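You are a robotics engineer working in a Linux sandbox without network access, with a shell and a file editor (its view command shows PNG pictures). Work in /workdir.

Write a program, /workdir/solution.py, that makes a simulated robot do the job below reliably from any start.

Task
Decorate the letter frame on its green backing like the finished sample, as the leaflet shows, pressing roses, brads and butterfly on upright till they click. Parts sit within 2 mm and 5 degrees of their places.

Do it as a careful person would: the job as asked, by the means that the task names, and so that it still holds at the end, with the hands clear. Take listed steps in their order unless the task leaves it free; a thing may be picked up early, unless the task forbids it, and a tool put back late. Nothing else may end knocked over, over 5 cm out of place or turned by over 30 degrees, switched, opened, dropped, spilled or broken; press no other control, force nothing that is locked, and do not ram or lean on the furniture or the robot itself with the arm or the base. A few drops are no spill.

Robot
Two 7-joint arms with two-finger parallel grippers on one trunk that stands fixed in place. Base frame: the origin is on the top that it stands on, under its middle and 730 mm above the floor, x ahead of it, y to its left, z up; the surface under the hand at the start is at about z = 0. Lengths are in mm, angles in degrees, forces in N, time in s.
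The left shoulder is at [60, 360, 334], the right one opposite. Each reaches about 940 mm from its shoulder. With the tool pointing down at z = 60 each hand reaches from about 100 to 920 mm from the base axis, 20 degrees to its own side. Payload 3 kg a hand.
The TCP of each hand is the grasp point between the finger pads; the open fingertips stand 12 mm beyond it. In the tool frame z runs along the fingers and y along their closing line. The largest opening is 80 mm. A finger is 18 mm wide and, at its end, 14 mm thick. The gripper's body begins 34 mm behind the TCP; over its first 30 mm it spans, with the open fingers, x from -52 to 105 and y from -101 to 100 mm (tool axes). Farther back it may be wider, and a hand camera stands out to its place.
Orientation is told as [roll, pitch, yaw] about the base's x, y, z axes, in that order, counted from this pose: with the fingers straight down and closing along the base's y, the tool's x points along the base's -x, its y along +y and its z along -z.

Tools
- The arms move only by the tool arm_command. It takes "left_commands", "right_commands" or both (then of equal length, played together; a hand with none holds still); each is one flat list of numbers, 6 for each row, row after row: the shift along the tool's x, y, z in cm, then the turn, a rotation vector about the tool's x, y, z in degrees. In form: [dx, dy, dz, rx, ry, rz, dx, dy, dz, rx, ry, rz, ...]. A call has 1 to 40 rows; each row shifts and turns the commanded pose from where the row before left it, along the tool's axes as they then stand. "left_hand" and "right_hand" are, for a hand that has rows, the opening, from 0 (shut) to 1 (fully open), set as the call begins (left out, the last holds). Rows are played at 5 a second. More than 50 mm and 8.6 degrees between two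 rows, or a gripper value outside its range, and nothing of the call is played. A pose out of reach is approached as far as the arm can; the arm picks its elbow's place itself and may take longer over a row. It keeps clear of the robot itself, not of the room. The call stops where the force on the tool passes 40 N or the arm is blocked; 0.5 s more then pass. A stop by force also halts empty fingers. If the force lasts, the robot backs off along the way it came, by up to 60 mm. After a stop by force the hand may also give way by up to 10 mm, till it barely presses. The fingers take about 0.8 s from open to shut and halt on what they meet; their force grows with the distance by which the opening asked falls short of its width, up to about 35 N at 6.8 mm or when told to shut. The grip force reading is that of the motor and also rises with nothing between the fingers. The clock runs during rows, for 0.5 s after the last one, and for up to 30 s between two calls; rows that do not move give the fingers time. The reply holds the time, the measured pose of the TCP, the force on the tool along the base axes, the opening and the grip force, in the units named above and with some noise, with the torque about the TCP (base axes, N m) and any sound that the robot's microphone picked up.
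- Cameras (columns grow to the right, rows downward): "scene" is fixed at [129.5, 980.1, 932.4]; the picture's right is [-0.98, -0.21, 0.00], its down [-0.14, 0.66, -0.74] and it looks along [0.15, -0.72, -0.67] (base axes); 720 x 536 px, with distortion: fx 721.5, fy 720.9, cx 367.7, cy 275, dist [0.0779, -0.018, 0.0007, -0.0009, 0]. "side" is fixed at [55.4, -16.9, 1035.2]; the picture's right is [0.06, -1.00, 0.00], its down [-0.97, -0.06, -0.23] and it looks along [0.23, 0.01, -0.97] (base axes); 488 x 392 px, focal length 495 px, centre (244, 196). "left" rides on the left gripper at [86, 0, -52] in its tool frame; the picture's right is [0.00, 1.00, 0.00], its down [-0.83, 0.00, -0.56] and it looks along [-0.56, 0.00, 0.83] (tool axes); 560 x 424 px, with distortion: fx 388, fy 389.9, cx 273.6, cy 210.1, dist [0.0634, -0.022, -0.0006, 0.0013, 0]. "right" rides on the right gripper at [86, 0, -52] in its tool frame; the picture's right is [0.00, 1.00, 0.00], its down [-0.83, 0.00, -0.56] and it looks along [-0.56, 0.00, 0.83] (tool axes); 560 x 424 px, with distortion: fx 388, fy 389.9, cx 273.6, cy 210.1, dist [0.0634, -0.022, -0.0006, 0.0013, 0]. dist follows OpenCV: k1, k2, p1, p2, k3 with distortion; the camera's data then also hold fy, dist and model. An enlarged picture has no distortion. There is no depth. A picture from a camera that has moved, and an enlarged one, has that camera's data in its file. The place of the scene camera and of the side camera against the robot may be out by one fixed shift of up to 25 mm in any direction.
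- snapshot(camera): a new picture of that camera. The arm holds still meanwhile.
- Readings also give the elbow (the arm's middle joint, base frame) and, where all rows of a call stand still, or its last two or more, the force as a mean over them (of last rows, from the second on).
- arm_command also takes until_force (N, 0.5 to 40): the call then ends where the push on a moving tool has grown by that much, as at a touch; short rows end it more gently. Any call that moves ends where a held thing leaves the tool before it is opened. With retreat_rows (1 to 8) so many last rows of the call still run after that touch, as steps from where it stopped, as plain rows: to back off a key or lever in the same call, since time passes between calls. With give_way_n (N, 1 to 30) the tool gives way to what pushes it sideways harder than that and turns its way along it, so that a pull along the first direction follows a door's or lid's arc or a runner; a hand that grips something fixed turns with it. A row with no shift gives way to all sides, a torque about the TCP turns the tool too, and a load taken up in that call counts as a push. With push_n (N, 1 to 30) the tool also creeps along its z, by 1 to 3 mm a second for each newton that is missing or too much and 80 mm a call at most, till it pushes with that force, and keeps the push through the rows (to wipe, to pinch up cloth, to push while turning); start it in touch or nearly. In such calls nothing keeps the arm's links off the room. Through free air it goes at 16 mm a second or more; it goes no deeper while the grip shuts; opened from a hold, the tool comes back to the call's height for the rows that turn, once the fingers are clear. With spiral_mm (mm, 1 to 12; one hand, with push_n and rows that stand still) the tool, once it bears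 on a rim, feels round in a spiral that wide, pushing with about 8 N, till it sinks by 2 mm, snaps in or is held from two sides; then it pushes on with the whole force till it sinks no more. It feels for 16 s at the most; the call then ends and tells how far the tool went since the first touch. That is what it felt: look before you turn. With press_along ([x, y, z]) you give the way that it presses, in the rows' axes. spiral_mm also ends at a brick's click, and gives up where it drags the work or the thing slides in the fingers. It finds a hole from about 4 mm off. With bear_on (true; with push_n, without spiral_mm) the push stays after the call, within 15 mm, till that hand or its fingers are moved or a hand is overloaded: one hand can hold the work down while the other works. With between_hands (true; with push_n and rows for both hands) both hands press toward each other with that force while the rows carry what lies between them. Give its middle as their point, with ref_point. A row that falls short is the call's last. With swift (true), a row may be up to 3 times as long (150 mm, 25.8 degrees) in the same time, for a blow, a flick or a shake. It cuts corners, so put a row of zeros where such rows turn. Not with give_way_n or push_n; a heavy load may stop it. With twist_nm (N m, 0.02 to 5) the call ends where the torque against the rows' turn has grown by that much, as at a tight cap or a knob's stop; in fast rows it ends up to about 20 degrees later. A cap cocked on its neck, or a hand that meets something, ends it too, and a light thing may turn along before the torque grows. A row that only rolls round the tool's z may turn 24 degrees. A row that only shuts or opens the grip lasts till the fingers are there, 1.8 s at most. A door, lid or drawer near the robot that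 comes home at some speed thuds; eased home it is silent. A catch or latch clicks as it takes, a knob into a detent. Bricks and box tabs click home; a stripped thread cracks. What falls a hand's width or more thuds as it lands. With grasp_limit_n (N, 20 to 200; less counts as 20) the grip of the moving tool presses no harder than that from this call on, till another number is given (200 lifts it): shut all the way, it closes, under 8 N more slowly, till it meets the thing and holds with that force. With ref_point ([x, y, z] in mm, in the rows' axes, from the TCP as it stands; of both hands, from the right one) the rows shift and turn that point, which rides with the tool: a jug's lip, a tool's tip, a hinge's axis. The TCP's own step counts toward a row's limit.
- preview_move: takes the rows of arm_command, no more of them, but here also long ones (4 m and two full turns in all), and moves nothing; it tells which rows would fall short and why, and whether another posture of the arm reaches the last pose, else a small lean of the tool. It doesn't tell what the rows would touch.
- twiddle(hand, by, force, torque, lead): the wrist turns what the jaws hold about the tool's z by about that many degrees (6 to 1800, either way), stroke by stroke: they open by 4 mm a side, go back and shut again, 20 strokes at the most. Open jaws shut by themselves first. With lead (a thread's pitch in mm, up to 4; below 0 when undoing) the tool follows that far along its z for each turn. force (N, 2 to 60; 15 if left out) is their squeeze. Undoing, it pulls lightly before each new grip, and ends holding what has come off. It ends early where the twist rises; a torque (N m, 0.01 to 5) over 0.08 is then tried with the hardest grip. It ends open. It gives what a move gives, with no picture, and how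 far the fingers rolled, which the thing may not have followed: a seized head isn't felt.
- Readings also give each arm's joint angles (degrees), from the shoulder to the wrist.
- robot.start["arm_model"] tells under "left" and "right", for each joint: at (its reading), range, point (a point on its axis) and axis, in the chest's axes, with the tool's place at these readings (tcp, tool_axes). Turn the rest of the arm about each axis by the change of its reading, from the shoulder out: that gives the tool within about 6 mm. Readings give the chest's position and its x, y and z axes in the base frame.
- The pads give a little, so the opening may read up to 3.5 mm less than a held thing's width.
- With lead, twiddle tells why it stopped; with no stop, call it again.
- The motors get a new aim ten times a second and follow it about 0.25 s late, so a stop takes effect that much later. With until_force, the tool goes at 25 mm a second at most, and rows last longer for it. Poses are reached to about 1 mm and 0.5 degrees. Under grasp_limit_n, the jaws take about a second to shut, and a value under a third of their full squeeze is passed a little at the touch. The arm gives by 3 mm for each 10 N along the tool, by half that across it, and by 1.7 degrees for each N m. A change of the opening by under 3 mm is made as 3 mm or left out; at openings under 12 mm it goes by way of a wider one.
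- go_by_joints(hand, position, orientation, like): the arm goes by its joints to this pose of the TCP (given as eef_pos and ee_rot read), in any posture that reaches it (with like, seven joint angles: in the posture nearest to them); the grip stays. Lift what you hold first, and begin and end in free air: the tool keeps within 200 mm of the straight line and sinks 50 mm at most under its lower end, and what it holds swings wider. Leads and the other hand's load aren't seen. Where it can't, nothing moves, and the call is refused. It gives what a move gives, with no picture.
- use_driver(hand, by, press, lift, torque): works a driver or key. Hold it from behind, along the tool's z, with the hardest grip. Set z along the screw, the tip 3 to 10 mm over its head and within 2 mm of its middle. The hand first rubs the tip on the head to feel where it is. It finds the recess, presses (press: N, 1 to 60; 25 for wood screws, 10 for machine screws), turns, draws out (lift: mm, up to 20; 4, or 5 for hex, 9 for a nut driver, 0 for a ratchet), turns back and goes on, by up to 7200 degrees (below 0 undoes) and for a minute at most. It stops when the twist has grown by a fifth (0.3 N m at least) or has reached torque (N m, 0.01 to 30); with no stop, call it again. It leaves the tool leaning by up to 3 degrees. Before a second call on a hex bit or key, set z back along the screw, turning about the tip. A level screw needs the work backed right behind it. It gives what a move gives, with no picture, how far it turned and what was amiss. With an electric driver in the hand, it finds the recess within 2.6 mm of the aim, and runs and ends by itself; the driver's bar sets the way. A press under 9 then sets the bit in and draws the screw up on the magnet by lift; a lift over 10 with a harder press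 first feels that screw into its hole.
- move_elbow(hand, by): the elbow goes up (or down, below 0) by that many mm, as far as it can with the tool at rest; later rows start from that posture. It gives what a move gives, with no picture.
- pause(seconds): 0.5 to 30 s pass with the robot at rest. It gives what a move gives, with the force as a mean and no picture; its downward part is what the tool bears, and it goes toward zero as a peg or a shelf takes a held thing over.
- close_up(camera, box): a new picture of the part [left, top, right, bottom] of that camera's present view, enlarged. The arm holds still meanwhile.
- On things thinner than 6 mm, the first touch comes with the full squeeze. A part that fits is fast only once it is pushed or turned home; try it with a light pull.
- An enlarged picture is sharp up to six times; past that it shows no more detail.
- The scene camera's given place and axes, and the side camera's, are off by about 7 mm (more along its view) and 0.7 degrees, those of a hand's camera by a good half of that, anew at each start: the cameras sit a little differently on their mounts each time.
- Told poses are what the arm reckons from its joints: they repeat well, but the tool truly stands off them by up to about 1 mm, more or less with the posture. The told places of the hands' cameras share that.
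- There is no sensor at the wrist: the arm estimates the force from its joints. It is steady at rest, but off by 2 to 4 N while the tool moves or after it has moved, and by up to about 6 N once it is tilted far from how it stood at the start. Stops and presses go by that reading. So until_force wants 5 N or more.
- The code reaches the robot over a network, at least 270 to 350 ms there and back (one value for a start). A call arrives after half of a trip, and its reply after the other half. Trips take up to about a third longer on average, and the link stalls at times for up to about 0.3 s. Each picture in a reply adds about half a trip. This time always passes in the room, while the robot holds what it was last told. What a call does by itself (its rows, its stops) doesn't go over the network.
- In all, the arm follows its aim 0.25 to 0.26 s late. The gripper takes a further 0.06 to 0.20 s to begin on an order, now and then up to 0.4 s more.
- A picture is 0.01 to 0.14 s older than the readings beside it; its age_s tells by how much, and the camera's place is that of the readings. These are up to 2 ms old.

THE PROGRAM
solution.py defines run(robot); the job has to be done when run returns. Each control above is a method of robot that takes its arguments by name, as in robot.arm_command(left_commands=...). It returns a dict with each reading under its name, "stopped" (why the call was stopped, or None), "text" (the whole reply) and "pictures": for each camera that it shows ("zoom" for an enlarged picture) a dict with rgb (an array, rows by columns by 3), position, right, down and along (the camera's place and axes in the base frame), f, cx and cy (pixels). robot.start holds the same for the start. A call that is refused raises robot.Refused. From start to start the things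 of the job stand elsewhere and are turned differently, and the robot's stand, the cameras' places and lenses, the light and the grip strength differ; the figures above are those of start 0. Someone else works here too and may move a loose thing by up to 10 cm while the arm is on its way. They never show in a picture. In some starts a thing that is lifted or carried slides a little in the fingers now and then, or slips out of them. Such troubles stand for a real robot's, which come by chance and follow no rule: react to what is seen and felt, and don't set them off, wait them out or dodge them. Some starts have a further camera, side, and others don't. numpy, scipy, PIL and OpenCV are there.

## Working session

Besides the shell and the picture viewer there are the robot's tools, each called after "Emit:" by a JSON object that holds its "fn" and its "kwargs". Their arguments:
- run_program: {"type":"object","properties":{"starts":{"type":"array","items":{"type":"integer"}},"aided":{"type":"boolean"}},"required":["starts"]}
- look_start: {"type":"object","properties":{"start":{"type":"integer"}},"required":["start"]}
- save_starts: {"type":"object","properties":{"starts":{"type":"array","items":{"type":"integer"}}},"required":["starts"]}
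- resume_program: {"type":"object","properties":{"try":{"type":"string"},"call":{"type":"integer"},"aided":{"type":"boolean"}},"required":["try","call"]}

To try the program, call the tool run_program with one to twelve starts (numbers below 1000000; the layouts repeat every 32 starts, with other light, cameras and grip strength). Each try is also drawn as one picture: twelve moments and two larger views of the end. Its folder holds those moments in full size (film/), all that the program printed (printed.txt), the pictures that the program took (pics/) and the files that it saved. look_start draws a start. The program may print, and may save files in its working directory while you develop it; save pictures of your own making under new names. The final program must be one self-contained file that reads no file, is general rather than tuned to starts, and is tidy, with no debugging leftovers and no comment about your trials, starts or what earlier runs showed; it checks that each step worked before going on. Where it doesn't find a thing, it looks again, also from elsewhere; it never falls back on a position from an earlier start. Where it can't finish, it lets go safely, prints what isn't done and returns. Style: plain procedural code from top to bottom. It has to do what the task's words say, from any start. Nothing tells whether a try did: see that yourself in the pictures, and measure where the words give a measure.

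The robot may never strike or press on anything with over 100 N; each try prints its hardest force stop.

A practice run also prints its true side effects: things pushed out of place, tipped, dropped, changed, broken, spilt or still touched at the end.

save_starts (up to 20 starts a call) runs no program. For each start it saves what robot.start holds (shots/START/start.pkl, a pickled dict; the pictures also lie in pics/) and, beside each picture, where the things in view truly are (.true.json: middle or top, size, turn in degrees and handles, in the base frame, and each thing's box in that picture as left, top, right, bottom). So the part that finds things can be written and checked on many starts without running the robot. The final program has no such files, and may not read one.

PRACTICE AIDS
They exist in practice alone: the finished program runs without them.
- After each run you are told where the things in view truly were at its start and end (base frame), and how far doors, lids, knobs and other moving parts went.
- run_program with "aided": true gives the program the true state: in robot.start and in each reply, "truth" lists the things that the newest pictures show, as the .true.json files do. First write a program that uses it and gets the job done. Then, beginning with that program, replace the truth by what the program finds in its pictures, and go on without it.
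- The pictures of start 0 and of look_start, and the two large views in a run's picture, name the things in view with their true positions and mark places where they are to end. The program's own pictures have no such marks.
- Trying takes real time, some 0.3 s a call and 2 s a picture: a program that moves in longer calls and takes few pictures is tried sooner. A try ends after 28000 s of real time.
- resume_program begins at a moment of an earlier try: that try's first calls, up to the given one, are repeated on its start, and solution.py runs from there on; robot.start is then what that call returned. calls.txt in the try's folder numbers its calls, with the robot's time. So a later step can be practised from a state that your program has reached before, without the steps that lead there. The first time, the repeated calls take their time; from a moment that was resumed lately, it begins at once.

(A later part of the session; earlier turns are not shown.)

```bash
cd /workdir; cat src/45_fitting* src/50_spotting* src/55_search*
```

```text
# ---------------------------------------------------------------- fitting forms to pictures

def paint(canvas, shape, pixels, value=1):
    """Fills a part's picture, given where its points fall."""
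    fine = np.int32(np.clip(pixels, -4000, 4000) * 16)
    for span, convex in shape.pieces:
        cv2.fillPoly(canvas, [cv2.convexHull(fine[span]) if convex else fine[span]], value, shift=4)
    return canvas


def expected_edges(view, shape, p, R, detail=260):
    """The edges that a part shows in a picture: pixels, normals and depths. A large board shows only its top's lines."""
    facing = unit(view.position - p) @ R[:, 2]
    lines = carried(shape.top if facing > 0.3 else shape.under if facing < -0.15 else shape.top[:0], p, R)
    if shape.radius > 100:
        marks, across, scale = traced(view, carried(shape.top, p, R))
        return marks, across, view.f / scale
    points = shape.cloud @ R.T + p
    pixels = project(view, points)
    zoom = (detail - 6) / np.ptp(pixels, axis=0).max()
    corner = pixels.min(0) - 3 / zoom
    canvas = paint(np.zeros((detail, detail), np.uint8), shape, (pixels - corner) * zoom)
    contour = max(cv2.findContours(canvas, cv2.RETR_EXTERNAL, cv2.CHAIN_APPROX_NONE)[0], key=len)[:, 0] / zoom + corner
    near = contour[(np.arange(0, len(contour), 2 + detail // 60)[:, None] + np.arange(-3, 4)) % len(contour)]
    rim, normals = near[:, 2:5].mean(1), unit(near[:, 4:].sum(1) - near[:, :3].sum(1))[:, ::-1] * [-1, 1]
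    nearest = ((pixels * pixels).sum(1) - 2 * rim @ pixels.T).argmin(1)
    marks, across, _ = traced(view, lines)
    depths = (np.r_[points[nearest], lines[:, :3]] - view.position) @ view.axes[2]
    return np.r_[rim, marks], np.r_[normals, across], np.maximum(depths, 1)


def edge_worth(view, steepness):
    return steepness ** 2 / (steepness ** 2 + view.grain ** 2)


def nearby_edges(view, pixels, normals, scale, spread):
    """The offset in mm from each expected point to the edges near it, and how well one of them suits (0 to 1)."""
    offsets = np.linspace(-2.6, 2.6, 15 + 2 * int(6 * spread)) * spread
    profile = edge_profiles(view, pixels, normals, scale, offsets)
    before, here, after = profile[:, :-2], profile[:, 1:-1], profile[:, 2:]
    crest = (here > before) & (here >= after)
    places = offsets[1:-1] + crest * (offsets[1] - offsets[0]) * (after - before) / (4 * here - 2 * before - 2 * after + 1e-9)
    weights = crest * edge_worth(view, here) * np.exp(-0.5 * (places / spread) ** 2)
    pull = weights * np.sqrt(here) + 1e-12
    return (pull * places).sum(1) / pull.sum(1), weights.max(1)


def refine(views, shape, p, R, firmness, spreads=(1.5, 1.5, 1, 1, 0.6, 0.6, 0.4, 0.4, 0.3, 0.3)):
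    """Moves a part's pose until its edges lie on those of the pictures; gives the pose and the share of edges found.

    Firmness tells how strongly its middle's x, y, z and its three turns keep to where they began.
    """
    middle = first_middle = p + R @ shape.middle
    first_axes, hold = R, np.diag(np.square(firmness))
    for spread in spreads:
        stiffness, push, found = hold.copy(), hold @ np.r_[first_middle - middle, twist_of(first_axes @ R.T)], []
        for view in views:
            pixels, normals, depths = expected_edges(view, shape, middle - R @ shape.middle, R)
            scale = view.f / depths
            offsets, worth = nearby_edges(view, pixels, normals, scale, max(spread, 1.2 / scale.mean()))
            seen = in_picture(view, pixels) & ~behind_fingers(view, pixels)
            rays = np.c_[(pixels - view.centre) / view.f, np.ones(len(pixels))]
            across = np.c_[normals, -(normals * rays[:, :2]).sum(1)] @ view.axes
            arms = view.position + depths[:, None] * rays @ view.axes - middle
            slopes = np.c_[across, np.radians(np.cross(arms, across))]
            weighted = slopes.T * seen * worth / (worth + 0.25)
            stiffness, push = stiffness + weighted @ slopes, push + weighted @ offsets
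            found.append(worth[seen].sum() / max(seen.sum(), min(0.3 * len(seen), 60)))
        step = np.linalg.solve(stiffness + np.diag([0.3, 0.3, 0.3, 0.003, 0.003, 0.003]), push)
        middle, R = middle + step[:3], twist(step[3:]) @ R
    return middle - R @ shape.middle, R, np.mean(found)
# ---------------------------------------------------------------- telling which part lies how

def direction_maps(view):
    """For eight directions of an edge's normal, how good such an edge is at each pixel."""
    if view.directions is None:
        gx, gy = view.slopes
        xx, xy, yy = ((a * b).sum(2) for a, b in ((gx, gx), (gx, gy), (gy, gy)))
        worth = edge_worth(view, np.sqrt(xx + yy)) * (view.hidden == 0)
        cos, sin = (xx - yy) / (xx + yy + 1e-9), 2 * xy / (xx + yy + 1e-9)
        view.directions = [np.float32(worth * (0.5 + 0.5 * (cos * np.cos(a) + sin * np.sin(a))) ** 4) for a in np.arange(8) * np.pi / 4]
    return view.directions


def resting(shape, R, point):
    """The origin of a part that is turned like this and rests with its middle over a point of a level surface."""
    p = point - R @ shape.middle
    p[2] = point[2] - (shape.cloud @ R[2]).min()
    return p


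def scan(view, shape, turns, point, reach, keep=3):
    """The likeliest poses of a part that rests within reach of a point, turned in one of these ways."""
    scale = view.f / ((point - view.position) @ view.axes[2])
    cell = max(scale * (0.3 + shape.radius / 24), 1.0)
    span, pad = int(reach * scale / cell) + 1, int((reach + 1.5 * shape.radius + 20) * scale / cell) + 3
    corner = project(view, point) - pad * cell
    width = np.ones((int(cell * 0.8) * 2 + 1,) * 2, np.uint8)
    shrink = np.array([[cell, 0, corner[0]], [0, cell, corner[1]]])
    maps = [cv2.warpAffine(cv2.dilate(m, width), shrink, (2 * pad, 2 * pad), flags=cv2.WARP_INVERSE_MAP) for m in direction_maps(view)]
    maps = np.array([cv2.GaussianBlur(m, (0, 0), 0.6) - 0.7 * cv2.blur(m, (9, 9)) for m in maps])
    windows = np.lib.stride_tricks.sliding_window_view(maps, (2 * span + 1,) * 2, (1, 2))
    ranked = []
    for R in turns:
        p = resting(shape, R, point)
        pixels, normals, _ = expected_edges(view, shape, p, R, 70)
        x, y = np.clip(np.rint((pixels - corner) / cell).astype(int) - span, 0, windows.shape[1] - 1).T
        votes = windows[np.rint(heading(normals.T) / 22.5).astype(int) % 8, y, x].mean(0)
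        shift = (np.array(np.unravel_index(votes.argmax(), votes.shape))[::-1] - span) * cell
        middle = p + R @ shape.middle
        ranked.append((votes.max(), p + on_level(view, project(view, middle) + shift, middle[2]) - middle, R))
    return [(p, R) for _, p, R in sorted(ranked, key=lambda r: -r[0])[:keep]]


def ways_to_lie(kind, tipped):
    """The turns in which a kind of part may rest: on its underside, or tipped over."""
    spec = KINDS[kind]
    if not tipped:
        return turn(2, np.arange(0, spec.period, np.clip(260 / spec.shape.radius, 3, 12)))
    spins = turn(2, np.arange(0, 360, 20) if "rose" in kind else [0])
    return [turn(2, yaw) @ turn(0, tilt) @ spin for tilt in spec.tipped
            for yaw in range(0, 360, 15 if tilt < 180 or len(spins) == 1 else 360) for spin in spins]


def outline_of(view, shape, p, R):
    """A mask of where a part shows in a picture."""
    return paint(np.zeros_like(view.hidden), shape, project(view, shape.cloud @ R.T + p))


def without(view, parts, margin=2.0):
    """The same picture with these parts, and so many mm round them, counted as hidden."""
    hidden = view.hidden.copy()
    for part in parts:
        depth = (part.p - view.position) @ view.axes[2]
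        if depth > 40:
            width = 2 * int(margin * view.f / depth + 0.5) + 1
            hidden |= cv2.dilate(outline_of(view, SHAPES[part.kind], part.p, part.R), np.ones((width, width), np.uint8))
    return SimpleNamespace(**{**vars(view), "hidden": hidden, "directions": None})


def tint_under(view, mask):
    """How much redder and how much bluer than green a picture is under a mask."""
    tone = np.log(np.add(cv2.mean(view.rgb, cv2.erode(mask, None) & ~view.hidden)[:3], 4))
    return tone[::2] - tone[1] - view.cast


def appraise(view, kind, p, R):
    """A guess at a part, with the share of its edges that show, how far its colour is off, and its merit."""
    shape = SHAPES[kind]
    pixels, normals, depths = expected_edges(view, shape, p, R)
    scale = view.f / depths
    worth = nearby_edges(view, pixels, normals, scale, max(0.35, 1.2 / scale.mean()))[1]
    apart = norm(pixels[:, None] - pixels, axis=2) / scale.mean()
    length = 2.5 * (1 + shape.radius / 40) / np.exp(-0.5 * (apart / (1 + shape.radius / 40)) ** 2).sum(1)
    seen = length * (in_picture(view, pixels) & ~behind_fingers(view, pixels))
    off = norm(tint_under(view, outline_of(view, shape, p, R)) - KINDS[kind].tint)
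    share = seen @ worth / max(seen.sum(), min(0.6 * length.sum(), 250))
    merit = seen.sum() * (share - 0.3 - 6 * max(off - 0.08, 0) ** 2)
    return SimpleNamespace(kind=kind, p=p, R=R, share=share, off=off, merit=merit)


def guesses(view, kind, tipped, point, reach):
    """The appraised poses in which a kind of part suits the picture best near a point."""
    shape = SHAPES[kind]
    first = 1 + shape.radius / 30
    return [appraise(view, kind, *refine([view], shape, p, R, [0, 0, 1, 0.06, 0.06, 0], (first, first, 1, 1, 0.6, 0.6, 0.4, 0.3, 0.3))[:2])
            for p, R in scan(view, shape, ways_to_lie(kind, tipped), point, reach)]


def merit_of(part):
    return part.merit


def spot_frame(view):
    """The frame, found by its grey-blue colour even where only some of it shows; None if it is not there."""
    places, [(tones, seen)] = mosaic([view], on_level(view, view.centre, 14)[:2], (900, 900), 14, 3)
    tones = cv2.blur(tones, (3, 3))
    likeness = seen * np.clip(2 - norm(tones[..., ::2] - tones[..., 1:2] - view.cast - KINDS["frame"].tint, axis=2) / 0.08, -1, 1)
    cells = np.stack(np.meshgrid(*[np.arange(-150, 151, 3)] * 2, indexing="ij"), -1)
    matches = []
    for yaw in range(0, 180, 3):
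        q = cells @ turn(2, yaw)[:2, :2]
        border = within(q, 164, 204) & ~within(q, 76, 112)
        match = cv2.filter2D(np.float32(likeness), -1, np.float32(1.3 * border - 0.3 * within(q, 194, 234)), borderType=0)
        matches.append((match.max(), yaw, places[np.unravel_index(match.argmax(), match.shape)] - 8 * UP))
    _, yaw, p = max(matches, key=lambda match: match[0])
    fits = [refine([view], SHAPES["frame"], p, turn(2, yaw + flip), [0, 0, 0.5, 0.5, 0.5, 0], (6, 5, 4, 3, 2, 1.5, 1, 1, 0.6, 0.4))
            for flip in (0, 180)]
    best = max((appraise(view, "frame", p, R) for p, R, _ in fits), key=merit_of)
    return best if best.share > 0.55 and best.merit > 80 else None


def identify(view, kinds, point, reach):
    """The part of one of these kinds that lies within reach of a point; None if nothing suits."""
    def tried(kinds, tipped):
        return [part for kind in kinds if KINDS[kind].tipped or not tipped
                for part in guesses(view, kind, tipped, point, reach + 0.7 * SHAPES[kind].radius)]

    best = max(tried(kinds, False), key=merit_of)
    sure = best.share > 0.7 and best.off < 0.15
    best = max([best] + tried([best.kind] if sure else kinds, True), key=merit_of)
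    return best if best.share > 0.42 and best.merit > 13 else None


def measure(views, part):
    """Settles a part's pose from two pictures, trying the turns that one picture leaves in doubt."""
    shape = SHAPES[part.kind]
    middle = part.p + part.R @ shape.middle
    turns = [part.R]
    if "brad" in part.kind:
        turns += [part.R @ turn(2, 180)]
    elif not KINDS[part.kind].waist:
        turns += [twist(12 * np.array(axis)) @ part.R for axis in ((1, 0, 0), (-1, 0, 0), (0, 1, 0), (0, -1, 0))]
    fits = []
    for R in turns:
        p, R, _ = refine(views, shape, middle - R @ shape.middle, R, [0, 0, 0.1, 0.02, 0.02, 0], (2.5, 2, 1.5, 1, 1, 0.6, 0.6, 0.4, 0.3, 0.3))
        fits.append([appraise(view, part.kind, p, R) for view in views])
    best = max(fits, key=lambda fit: sum(map(merit_of, fit)))
    part.p, part.R = best[0].p, best[0].R
    return np.mean([guess.share for guess in best])
# ---------------------------------------------------------------- looking round

SMALL_KINDS = [kind for kind in KINDS if kind != "frame"]
OVERVIEW = [(34, 0, 430), (20, 14, 400), (45, -11, 400)]
NEARER = [(34, 0, 300), (45, -11, 300), (15, 19, 300)]


def backing_axes(job, points):
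    return (points - job.backing.p) @ job.backing.R


def level_at(job, points, margin=0.0):
    """The height of the table, the mat, the backing in its jig or the frame under each point."""
    q, m = backing_axes(job, points), 2 * margin
    level = np.where(within(q, 196 + m, 236 + m), 14.0, 6.0 * within(q, 720 + m, 320 + m, 0, -20))
    if job.seats[0].part:
        level[within(q, 164 + m, 204 + m) & ~within(q, 76 - m, 112 - m, 0, 4)] = 22.0
    return level


def grounded(job, point):
    return np.r_[point[:2], level_at(job, point[None])]


def seated_parts(job):
    return [seat.part for seat in job.seats if seat.part]


def find_backing(job):
    """Finds the backing roughly, from above."""
    views = []
    for hand, y, yaw in (("left", -30, 0), ("right", -150, 30), ("left", 150, -30)):
        try:
            stand_to_see(job, [hand], np.array([320.0, y, 0]), OVERVIEW, [yaw, yaw - 30, yaw + 30])
            views.append(photograph(job, hand))
            job.backing.p, job.backing.R = spot_backing(views)
            return
        except Setback as trouble:
            print(f"Looking for the backing again: {trouble}")
    raise Setback("the backing was not found")


def calibrate_hand(job, hand):
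    """Looks at the backing from five sides to learn the camera's mounting and colour cast, and the arm's offset."""
    views = []
    for yaws, stance in (([-90, -75, -105], (30, 0, 300)), ([-60, -75, -90, -45], (0, 40, 200)), ([0, 15, -15], (0, 34, 200)),
                         ([60, 75, 90, 45], (0, 40, 200)), ([90, 75, 60], (30, 0, 220))):
        try:
            stand_to_see(job, [hand], job.backing.p, [stance], np.add(yaws, 35 * MIRROR[hand]))
            views.append(photograph(job, hand))
        except Setback as trouble:
            print(f"One view of the backing is left out: {trouble}")
    fits = [calibrate(views, job.backing.p, job.backing.R @ turn(2, flip)) for flip in (0, 180) if len(views) > 2]
    fix, (p, R), agreement = max(fits, key=lambda fit: fit[2], default=(None, (None, None), 0))
    if agreement < 0.5:
        raise Setback(f"the {hand} camera could not be calibrated")
    orange = shape_of([], at_heights(rectangle(76, 112, 0, 4), 0))
    for view in views:
        correct(view, fix)
    job.cast[hand] += np.median([tint_under(view, outline_of(view, orange, p, R)) for view in views], 0) - ORANGE_TINT
    job.fix[hand], job.backing.R = fix, R
    if not job.calibrated:
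        job.backing.p = np.r_[p[:2], 14.0]
    job.bias[hand] += job.backing.p - p
    job.aim[hand] = (job.aim[hand][0] + job.backing.p - p, job.aim[hand][1])
    job.calibrated.append(hand)


def open_table(job, view):
    """A mask of where a picture shows the table, short of the display and the robot's feet."""
    pixels = np.stack(np.meshgrid(np.arange(560), np.arange(420)), -1)
    places = on_level(view, pixels, 8)
    free = (view.hidden == 0) & (room_distance(job, places) > 2) & (places[..., 0] > -40) & in_picture(view, pixels, 10)
    for z in (8, 70):
        for hand in HANDS:
            free &= column_distance(hand, on_level(view, pixels, z)) > -8 - z / 3
    return free


def busy_spots(view):
    """For each pixel, how much the picture round it changes in every direction, as it does at a small part."""
    tones = cv2.GaussianBlur(np.log(cv2.medianBlur(view.rgb, 5).astype(np.float32) + 20), (0, 0), 1.4)
    gx, gy = (cv2.Sobel(tones, -1, dx, 1 - dx, scale=1 / 8) for dx in (1, 0))
    size = (gx * gx + gy * gy).sum(2) + 0.025 ** 2
    xx, xy, yy = (cv2.GaussianBlur((a * b).sum(2) / size, (0, 0), 5) for a, b in ((gx, gx), (gx, gy), (gy, gy)))
    return (xx + yy) / 2 - np.hypot((xx - yy) / 2, xy)


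def middle_of(part):
    return part.p + part.R @ SHAPES[part.kind].middle


def covers(part, point):
    q = (point - part.p) @ part.R
    if part.kind == "frame":
        return within(q, 170, 210) and not within(q, 66, 102, 0, 4)
    return norm((point - middle_of(part))[:2]) < 0.6 * SHAPES[part.kind].radius + 3


def note_part(job, part):
    """Adds a part to the loose ones, unless a likelier one is known in the same place."""
    rivals = [other for other in job.loose if covers(other, middle_of(part)) or covers(part, middle_of(other))]
    if all(other.merit < part.merit for other in rivals):
        job.loose = [other for other in job.loose if not any(other is rival for rival in rivals)] + [part]


def forget(job, part):
    job.loose = [other for other in job.loose if other is not part]


def survey(job, hand):
    """Finds the loose parts in a hand camera's present view, enlarging every spot that is not yet explained."""
    view = photograph(job, hand)
    frame = None if job.seats[0].part else spot_frame(view)
    if frame:
        note_part(job, frame)
    free = open_table(job, view)
    free &= ~within(backing_axes(job, on_level(view, np.stack(np.meshgrid(np.arange(560), np.arange(420)), -1), 12)), 212, 252)
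    spots = busy_spots(view) * free
    for _ in range(30):
        spots[without(view, job.loose, 9).hidden > 0] = 0
        peak = np.array(np.unravel_index(spots.argmax(), spots.shape)[::-1])
        if spots.max() < 0.24:
            break
        point = grounded(job, on_level(view, peak, 12))
        part = identify(without(photograph(job, hand, point, 130), job.loose), SMALL_KINDS, point, 12)
        if part:
            note_part(job, part)
        cv2.circle(spots, peak.tolist(), 3 if part and not covers(part, point) else 12, 0, -1)


def look_over(job, hands, point, stances=OVERVIEW, yaws=range(0, 360, 30)):
    try:
        survey(job, stand_to_see(job, hands, point, stances, yaws)[0])
    except Setback as trouble:
        print(f"One look over the table is left out: {trouble}")


def sweep(job, hand):
    """Looks over a hand's half of the table."""
    for side in (345, 115):
        point = np.array([300.0, job.backing.p[1] - MIRROR[hand] * side, 0])
        look_over(job, [hand], point, OVERVIEW, MIRROR[hand] * np.array([90, 75, 105, -90]))


def loose_part(job, kind):
    """The likeliest loose part of a kind; where none is known, it looks where one was lost and then all over."""
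    def known():
        return max((part for part in job.loose if part.kind == kind), key=merit_of, default=None)

    places = [np.array([x, job.backing.p[1] + y, 0]) for x in (200, 420) for y in (-450, -220, 0, 220, 450)]
    places.sort(key=lambda place: norm(place - job.lost_at))
    for point, stances in [(job.lost_at, OVERVIEW)] + [(place, NEARER) for place in places]:
        if known():
            break
        look_over(job, job.calibrated, point, stances, job.random.integers(0, 360, 8))
    if not known():
        raise Setback(f"no {kind} was found")
    return known()
```

```bash
cd /workdir; cat src/60_planning* src/70_handling* src/90_run*
```

```text
# ---------------------------------------------------------------- choosing a grip

HOVER, STATION = 45.0, 130.0
LEANS = (0, 25, 45, 54, -22)


def way_out(R):
    """The direction in which open fingers leave a part: upward, within the plane of their pads."""
    return R @ unit((UP @ R - [0, 0, 1]) * [1, 0, 1])


def station(p, R):
    """The tool's place from which the camera looks down on a grip."""
    return p + STATION * way_out(R) - 30 * R[:, 0]


def hand_boxes(width, opening):
    """Boxes, in the tool's axes and to one side, that cover a finger between shut and open, and the gripper's body."""
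    near, far = width / 2, opening / 2
    return np.array([[(-9, near, -10), (9, far + 14, 12)], [(-10, near + 8, -22), (10, far + 22, -6)],
                     [(-10, near + 13, -40), (10, far + 29, -16)], [(-24, 0, -110), (24, 101, -34)],
                     [(-52, 0, -75), (-24, 17, -44.5)], [(66, 0, -75), (106, 21, -33)]])


def ground_gap(job, p, R, width, opening):
    """How far the hand's lowest corner stays over whatever surface lies under it."""
    boxes = hand_boxes(width, opening)
    corners = np.array([(x, side * y, z) for low, high in boxes for x in (low[0], high[0])
                        for y in np.linspace(low[1], high[1], 3) for z in (high[2],) for side in (1, -1)]) @ R.T + p
    return (corners[:, 2] - level_at(job, corners, 1.0)).min()


def obstacles(job, but):
    """Points on all parts but one, and on the frame's pegs."""
    parts = [part for part in job.loose + seated_parts(job)[1:] if part is not but]
    points = [np.r_[SHAPES[part.kind].cloud[::2], SHAPES[part.kind].top[::2, :3]] @ part.R.T + part.p for part in parts]
    frame = job.seats[0].part
    return np.concatenate(points + [np.array(FRAME_PEGS) @ frame.R.T + frame.p if frame else np.zeros((0, 3))])


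def part_gap(points, p, R, width, opening):
    """How near the hand comes to these points, at a grip and on its way there."""
    points = points[(points[:, 2] > p[2] - 20) & (norm(points[:, :2] - p[:2], axis=1) < 130)]
    q = (points - p - np.array([0, 12, 24])[:, None, None] * way_out(R)) @ R
    q[..., 1] = abs(q[..., 1])
    return min(box_distance(q, low, high).min(initial=20.0) for low, high in hand_boxes(width, opening))


def crowding(gap):
    return 10 * max(1 - gap / 5, 0) ** 2 + 25 * (gap < 0.7)


def levelled(R):
    return twist(unit(np.cross(R[:, 2], UP)) * tilt_of(R)) @ R


def grips_on(part):
    """Every way to grip a part where it lies: the tool's pose, the width, how far it may be raised, and whether it is square."""
    spec, tilt = KINDS[part.kind], tilt_of(part.R)
    for u, v, angle, width, drawback in spec.grips:
        for flip, lean in ((flip, lean) for flip in (-90, 90) for lean in LEANS):
            if spec.waist and tilt > 13:
                R = tool_axes(heading(part.R[:, 2]) + angle + flip, lean)
                across = spec.shape.cloud @ part.R.T @ R[:, 1] if angle != 90 else np.array([-width, width]) / 2
                middle = part.p + spec.waist * part.R[:, 2]
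                middle += R[:, 1] * ((across.min() + across.max()) / 2 - (middle - part.p) @ R[:, 1])
                yield SimpleNamespace(p=middle - R @ (-3, 0, 8), R=R, width=np.ptp(across), spare=3.0, square=False, cost=2.0 * (angle != 90))
                continue
            for axes in [part.R, levelled(part.R)] if tilt > 13 else [part.R]:
                R = axes @ tool_axes(angle + flip, lean)
                p = part.p + part.R @ (u, v, spec.tips[0]) - R @ (-9 * np.clip(lean / 35, -1, 1), 0, FINGERTIP)
                yield SimpleNamespace(p=p, R=R, width=width, spare=spec.tips[1] - spec.tips[0], 
                                      square=lean == 0 and tilt <= 13 and not drawback, cost=drawback + 3.0 * (axes is not part.R))


def held_as(part, p, R):
    """A part's pose in the axes of a tool at this pose."""
    return (part.p - p) @ R, R.T @ part.R


def tool_for(hold, p, R):
    """The tool's pose that brings a part, held like this, to a pose."""
    return p - R @ hold[1].T @ hold[0], R @ hold[1].T


def seat_pose(job, seat):
    base = job.backing if seat.base == "backing" else job.seats[0].part
    return base.p + base.R @ seat.place, base.R


def righting(axis):
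    """The lean that stands a held part up best, given its axis in the tool's axes, and the tilt that remains."""
    lean = np.clip(wrap(np.degrees(np.arctan2(axis[0], -axis[2])) - 15) + 15, -22, 52)
    return lean, np.degrees(np.arccos(np.clip(tool_axes(0, lean)[2] @ axis, -1, 1)))


def reach_cost(job, hand, p, R, width, near=REST):
    """How hard it is for an arm to work at a pose and at its station; and the posture for the station."""
    J, cost = best_posture(job, hand, p, R, near, -40, 0.3, width + 9)
    if cost > 100:
        return np.inf, None
    J, above = best_posture(job, hand, station(p, R), R, J, 0, 6, width + 9)
    return cost + above / 2, J


def alike(plan, hand, grip, degrees):
    return plan.hand == hand and np.trace(grip.R @ plan.R.T) > 1 + 2 * np.cos(np.radians(degrees))


def best_plan(job, part, seat, liked=None):
    """The best hand and grip to take a part straight to its seat, or else to a free spot where it will lie better."""
    points, goal = obstacles(job, part), seat_pose(job, seat)
    grips = []
    for grip in grips_on(part):
        places = [grip.p + shift * grip.R[:, 0] for shift in ((0, 4, -4) if grip.square and KINDS[part.kind].waist else (0,))]
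        lifts = [max(0.8 - ground_gap(job, p, grip.R, grip.width, grip.width + 9), 0) for p in places]
        lift, index = min(lifts), np.argmin(lifts)
        grip.p = places[index] + lift * UP
        grip.cost += (index > 0) + lift / 2 + 20 * max(lift - grip.spare, 0)
        if grip.cost < 60:
            grip.cost += crowding(part_gap(points, grip.p, grip.R, grip.width, grip.width + 9))
            grips.append(grip)
    plans = []
    for grip in grips:
        hold = held_as(part, grip.p, grip.R)
        for hand in job.calibrated:
            failures = sum(alike(failed, hand, grip, 12) and norm(failed.p - grip.p) < 12 for failed in job.failures)
            cost = grip.cost + (hand != job.hand) + 10 * failures - 4 * bool(liked and alike(liked, hand, grip, 25))
            plans.append(SimpleNamespace(**{**vars(grip), "cost": cost + 18 + 6 * seat.detours + righting(hold[1][:, 2])[1] / 3}, hand=hand, turns=None))
            for spin in range(0, 360, KINDS[part.kind].period if part.kind == "collar" else 30 if part.kind == "pearl" else 360):
                if grip.square:
                    p, R = tool_for(hold, goal[0], goal[1] @ turn(2, spin))
                    plans.append(SimpleNamespace(**{**vars(grip), "cost": cost}, hand=hand, turns=turn(2, spin), goal=(p, R)))
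    best = SimpleNamespace(cost=160.0)
    for plan in sorted(plans, key=lambda plan: plan.cost):
        if plan.turns is not None and plan.cost < best.cost:
            plan.cost += crowding(part_gap(points, *plan.goal, plan.width, plan.width + 5))
        if plan.turns is not None and plan.cost < best.cost:
            plan.cost += reach_cost(job, plan.hand, *plan.goal, plan.width)[0]
        if plan.cost < best.cost:
            cost, plan.posture = reach_cost(job, plan.hand, plan.p, plan.R, plan.width)
            plan.cost += cost
            best = min(best, plan, key=lambda plan: plan.cost)
    if best.cost >= 160:
        raise Setback(f"there is no way to grip the {part.kind}")
    return best


def free_spot(job, hand, part, hold, width):
    """The tool's pose for laying a held part down, as upright as may be, where both hands get at it well."""
    shape, lean = SHAPES[part.kind], righting(hold[1][:, 2])[0]
    points = obstacles(job, part)
    spots = np.array([(u, v, -8) for u in range(-330, 331, 15) for v in range(-150, 121, 15)]) @ job.backing.R.T + job.backing.p
    rim = spots[:, None] + np.c_[circle(min(shape.radius, 110) + 22, count=16), np.zeros(16)]
    uneven = (level_at(job, rim) != 6).mean(1) + (level_at(job, spots) != 6)
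    room = np.min([norm(spots - other.p, axis=1) - SHAPES[other.kind].radius for other in job.loose if other is not part]
                  + [np.full(len(spots), 200.0)], 0) - shape.radius
    from_feet = np.min([column_distance(side, spots) for side in HANDS] + [room_distance(job, spots) + 40], 0)
    costs = 60 * uneven + np.maximum(50 - room, 0) / 2 + np.maximum(130 - from_feet, 0) / 8 + norm(spots - middle_of(part), axis=1) / 200
    choices = []
    for index in np.argsort(costs)[:12:2]:
        for yaw in range(0, 360, 30):
            R = tool_axes(yaw, lean)
            p = resting(shape, R @ hold[1], spots[index]) - R @ hold[0]
            p = p + UP * max(1.0 - ground_gap(job, p, R, width, width + 9), 0.3)
            cost, J = reach_cost(job, hand, p, R, width, joints_now(job, hand))
            choices.append((cost + costs[index] + crowding(part_gap(points, p, R, width, width + 9)), p, R, J))
    cost, p, R, J = min(choices, key=lambda choice: choice[0])
    if J is None:
        raise Setback("there is no free spot within reach")
    return p, R, J
# ---------------------------------------------------------------- picking up and setting down

TOUCH = 8.0
GRIP_FORCE = 25.0
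COLLAR_SQUEEZE = 5.0


def look_at(job, hand, part):
    """An enlarged picture of a part, with all other parts counted as hidden."""
    others = [other for other in job.loose + seated_parts(job)[1:] if other is not part]
    return without(photograph(job, hand, middle_of(part), 2.4 * SHAPES[part.kind].radius + 30), others, 1.0)


def lose(job, part, where):
    forget(job, part)
    job.lost_at = np.r_[where[:2], 0]


def recognise(job, part, view):
    """Finds a part anew near its known place, in a picture from above."""
    point = grounded(job, middle_of(part))
    seen = spot_frame(view) if part.kind == "frame" else identify(view, [part.kind], point, 8)
    if part.kind != "frame" and (not seen or seen.share < 0.6 or seen.off > 0.18):
        seen = identify(view, SMALL_KINDS, point, 8)
    if not seen or seen.kind != part.kind:
        lose(job, part, part.p)
        if seen:
            note_part(job, seen)
        raise Setback(f"the {part.kind} is not where it was seen")
    part.p, part.R = seen.p, seen.R


def approach(job, part, seat):
    """Brings a hand over a part, measures how it lies, and gives the plan for gripping it."""
    plan = best_plan(job, part, seat)
    for _ in range(4):
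        hand, job.trying = plan.hand, plan
        go_to(job, hand, station(plan.p, plan.R), plan.R, plan.posture)
        views = [look_at(job, hand, part)]
        recognise(job, part, views[0])
        plan = best_plan(job, part, seat, plan)
        if alike(job.trying, plan.hand, plan, 25):
            move(job, hand, plan.p + HOVER * way_out(plan.R), plan.R, opening=plan.width + 9)
            views.append(look_at(job, hand, part))
            if measure(views, part) < 0.33:
                lose(job, part, part.p)
                raise Setback(f"the {part.kind} does not show as it should")
            plan, job.trying = best_plan(job, part, seat, plan), plan
            if alike(job.trying, plan.hand, plan, 25):
                return plan
            rise(job, hand)
    raise Setback(f"no settled way to grip the {part.kind}")


def rise(job, hand):
    """Takes a hand that is low down back up to where it can swing freely."""
    p, R = pose(job, hand)
    if p[2] < 50:
        slide(job, hand, p + 25 * (UP if job.held else way_out(R)), R, 60)
    p = job.aim[hand][0]
    if p[2] < 125:
        slide(job, hand, p + way_out(R) * (145 - p[2]) / way_out(R)[2] - 20 * R[:, 0])


def follow_hand(job):
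    """Keeps the pose of the held part up to date."""
    p, R = pose(job, job.hand)
    job.held.p, job.held.R = p + R @ job.held.hold[0], R @ job.held.hold[1]


def sense_hold(job, firmness):
    """Looks at the part in the fingers; gives how far it has shifted and turned there, and the share of its edges seen."""
    part, shape = job.held, SHAPES[job.held.kind]
    follow_hand(job)
    view = photograph(job, job.hand, middle_of(part), 2.2 * shape.radius + 16)
    p, R, share = refine([view], shape, part.p, part.R, firmness, (2, 1.5, 1.5, 1, 1, 0.6, 0.6, 0.4, 0.3, 0.3))
    shift, turned = p + R @ shape.middle - middle_of(part), twist_of(R @ part.R.T)
    part.p, part.R = p, R
    part.hold = held_as(part, *view.tool)
    return norm(shift), norm(turned), share


def load_balls(part):
    """Balls, in the tool's axes, that cover a held part."""
    shape = SHAPES[part.kind]
    cells = np.unique(np.rint(np.r_[shape.cloud, shape.top[:, :3]][:, :2] / 24), axis=0) * 24
    centres = np.c_[cells, np.full(len(cells), shape.middle[2])] @ part.hold[1].T + part.hold[0]
    return np.c_[np.full(len(cells), 7), centres, np.full(len(cells), 16)]


def pick_up(job, part, plan):
    """Grips a part as planned, learns how it sits in the fingers, and lifts it."""
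    hand, job.trying = plan.hand, plan
    move(job, hand, plan.p + HOVER * way_out(plan.R), plan.R, opening=plan.width + 9)
    touched = slide(job, hand, plan.p, plan.R, 25, until_force=TOUCH)
    if norm(pose(job, hand)[0] - plan.p) > 3:
        raise Setback(f"the fingers did not get down to the {part.kind}")
    if touched:
        slide(job, hand, pose(job, hand)[0] + 0.8 * UP)
    if part.kind == "collar":
        play(job, hand, [STILL] * 3, plan.width - COLLAR_SQUEEZE)
    else:
        play(job, hand, [STILL] * 8, 0, grasp_limit_n=GRIP_FORCE)
    part.width = opening_now(job, hand) + (COLLAR_SQUEEZE if part.kind == "collar" else 1.2)
    if part.width < 5 or plan.square and abs(part.width - plan.width) > 4:
        raise Setback(f"the fingers did not close on the {part.kind} as they should")
    p, R = pose(job, hand)
    part.p = part.p + R[:, 1] * ((p - plan.p) @ R[:, 1])
    part.hold, part.grip = held_as(part, p, R), opening_now(job, hand)
    job.held = part
    sense_hold(job, [0.7, 0.7, 1.5, 0.05, 0.05, 0.01])
    job.load[hand] = load_balls(part)
    job.trying = None
    rise(job, hand)


def check_held(job):
    if opening_now(job, job.hand) < job.held.grip - 5:
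        raise Setback(f"the {job.held.kind} has slipped out of the fingers")


def release(job):
    """Opens the fingers a little and draws them away from the part."""
    hand, part = job.hand, job.held
    follow_hand(job)
    job.held, job.load[hand] = None, NO_LOAD
    play(job, hand, [STILL] * 3, max(part.width + 5, opening_now(job, hand) + 5))
    p, R = pose(job, hand)
    slide(job, hand, p + 15 * way_out(R), R, 40)
    move(job, hand, p + HOVER * way_out(R), R)


def lay_down(job):
    """Lays the held part on a free spot of the mat, as upright as the grip allows."""
    hand, part = job.hand, job.held
    follow_hand(job)
    p, R, posture = free_spot(job, hand, part, part.hold, part.width)
    go_to(job, hand, station(p, R), R, posture)
    check_held(job)
    move(job, hand, p + HOVER * UP, R)
    slide(job, hand, p, R, 25, until_force=TOUCH)
    release(job)
    rise(job, hand)


def locate_base(job, seat, views, reach):
    """Measures the backing or the frame anew from these pictures."""
    base = job.backing if seat.base == "backing" else job.seats[0].part
    cover = [part for part in seated_parts(job) if part is not base]
    views = [without(view, cover) for view in views]
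    p, R, share = refine(views, SHAPES[base.kind], base.p, base.R, [0.3, 0.3, 0.3, 50, 50, 0.3], (reach, reach, 1.5, 1, 1, 0.6, 0.4, 0.4))
    if share < 0.35:
        raise Setback(f"the {base.kind} does not show where it should be")
    base.p, base.R = p, R


def look_past_load(job):
    follow_hand(job)
    return without(photograph(job, job.hand), [job.held], 3.0)


def press_home(job, seat, p, R):
    """Lowers the held part onto its pegs, and presses it till it clicks if it is of that kind."""
    hand, kind = job.hand, KINDS[seat.kind]
    steer(job, hand, p + (seat.rise + 4) * UP, R)
    slide(job, hand, job.aim[hand][0] - (seat.rise + 4.6) * UP, job.aim[hand][1], 12, until_force=TOUCH)
    if kind.clicks:
        play(job, hand, [STILL] * 15, push_n=28)
        play(job, hand, [STILL] * 2)


def mount(job, seat, turns):
    """Carries the held part to its seat and sets it on its pegs."""
    hand, part = job.hand, job.held

    def goal():
        p, R = seat_pose(job, seat)
        return tool_for(part.hold, p, R @ turns)

    p, R = goal()
    posture = reach_cost(job, hand, p, R, part.width, joints_now(job, hand))[1]
    if posture is None:
        raise Setback(f"the seat of the {part.kind} is out of reach with this grip")
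    go_to(job, hand, station(p, R), R, posture)
    check_held(job)
    views = [look_past_load(job)]
    locate_base(job, seat, views, 3)
    p, R = goal()
    move(job, hand, p + HOVER * UP, R)
    views.append(look_past_load(job))
    locate_base(job, seat, views, 1.5)
    check_held(job)
    shift, turned, share = sense_hold(job, [0.7, 0.7, 0.7, 0.05, 0.05, 0.01])
    press_home(job, seat, *goal())
    release(job)
    views = [look_at(job, hand, part)]
    rise(job, hand)
    play(job, hand, [STILL])
    views.append(look_at(job, hand, part))
    share = measure(views, part)
    p, R = seat_pose(job, seat)
    seat.error = ((part.p - p) @ R, twist_of(R.T @ part.R @ turns.T), share)
    forget(job, part)
    seat.part = part
# ---------------------------------------------------------------- the job

def new_job(robot):
    """All that the program knows and learns."""
    pictures = robot.start["pictures"]
    job = SimpleNamespace(
        robot=robot, now=robot.start, random=np.random.default_rng(0), hand="left", held=None, trying=None,
        fixed_cameras=[pictures[name]["position"] for name in ("scene", "side") if name in pictures],
        backing=SimpleNamespace(kind="backing", p=np.array([350.0, 110, 14]), R=turn(2, -90)),
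        seats=[SimpleNamespace(kind=kind, base=base, place=np.array(place, float), rise=rise, part=None, detours=0)
               for kind, base, place, rise in DESIGN],
        loose=[], failures=[], calibrated=[], lost_at=np.array([300.0, 0, 0]),
        load={hand: NO_LOAD for hand in HANDS}, fix={hand: np.zeros(6) for hand in HANDS},
        cast={hand: np.zeros(2) for hand in HANDS}, bias={hand: np.zeros(3) for hand in HANDS})
    job.aim = {hand: pose(job, hand) for hand in HANDS}
    return job


def recover(job):
    """After a setback: lays down what is still held, notes what was lost, and gets the hand clear."""
    hand = job.hand
    if job.trying:
        job.failures.append(job.trying)
        job.trying = None
    if job.held and opening_now(job, hand) < job.held.grip - 5:
        lose(job, job.held, pose(job, hand)[0])
        job.held, job.load[hand] = None, NO_LOAD
    if not job.held and opening_now(job, hand) < 70:
        play(job, hand, [STILL] * 3, opening_now(job, hand) + 8)
    rise(job, hand)
    if job.held:
        lay_down(job)


def fill(job, seat):
    """Gets a part onto one seat, by way of a free spot where it lies badly."""
    for _ in range(8):
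        try:
            part = loose_part(job, seat.kind)
            plan = approach(job, part, seat)
            pick_up(job, part, plan)
            if plan.turns is None:
                seat.detours += 1
                lay_down(job)
            else:
                mount(job, seat, plan.turns)
                return
        except Setback as trouble:
            print(f"Setback with the {seat.kind}: {trouble}")
            recover(job)


def run(robot):
    job = new_job(robot)
    find_backing(job)
    for hand in HANDS:
        calibrate_hand(job, hand)
        sweep(job, hand)
    for seat in job.seats:
        fill(job, seat)
    for hand in HANDS:
        park(job, hand)
```

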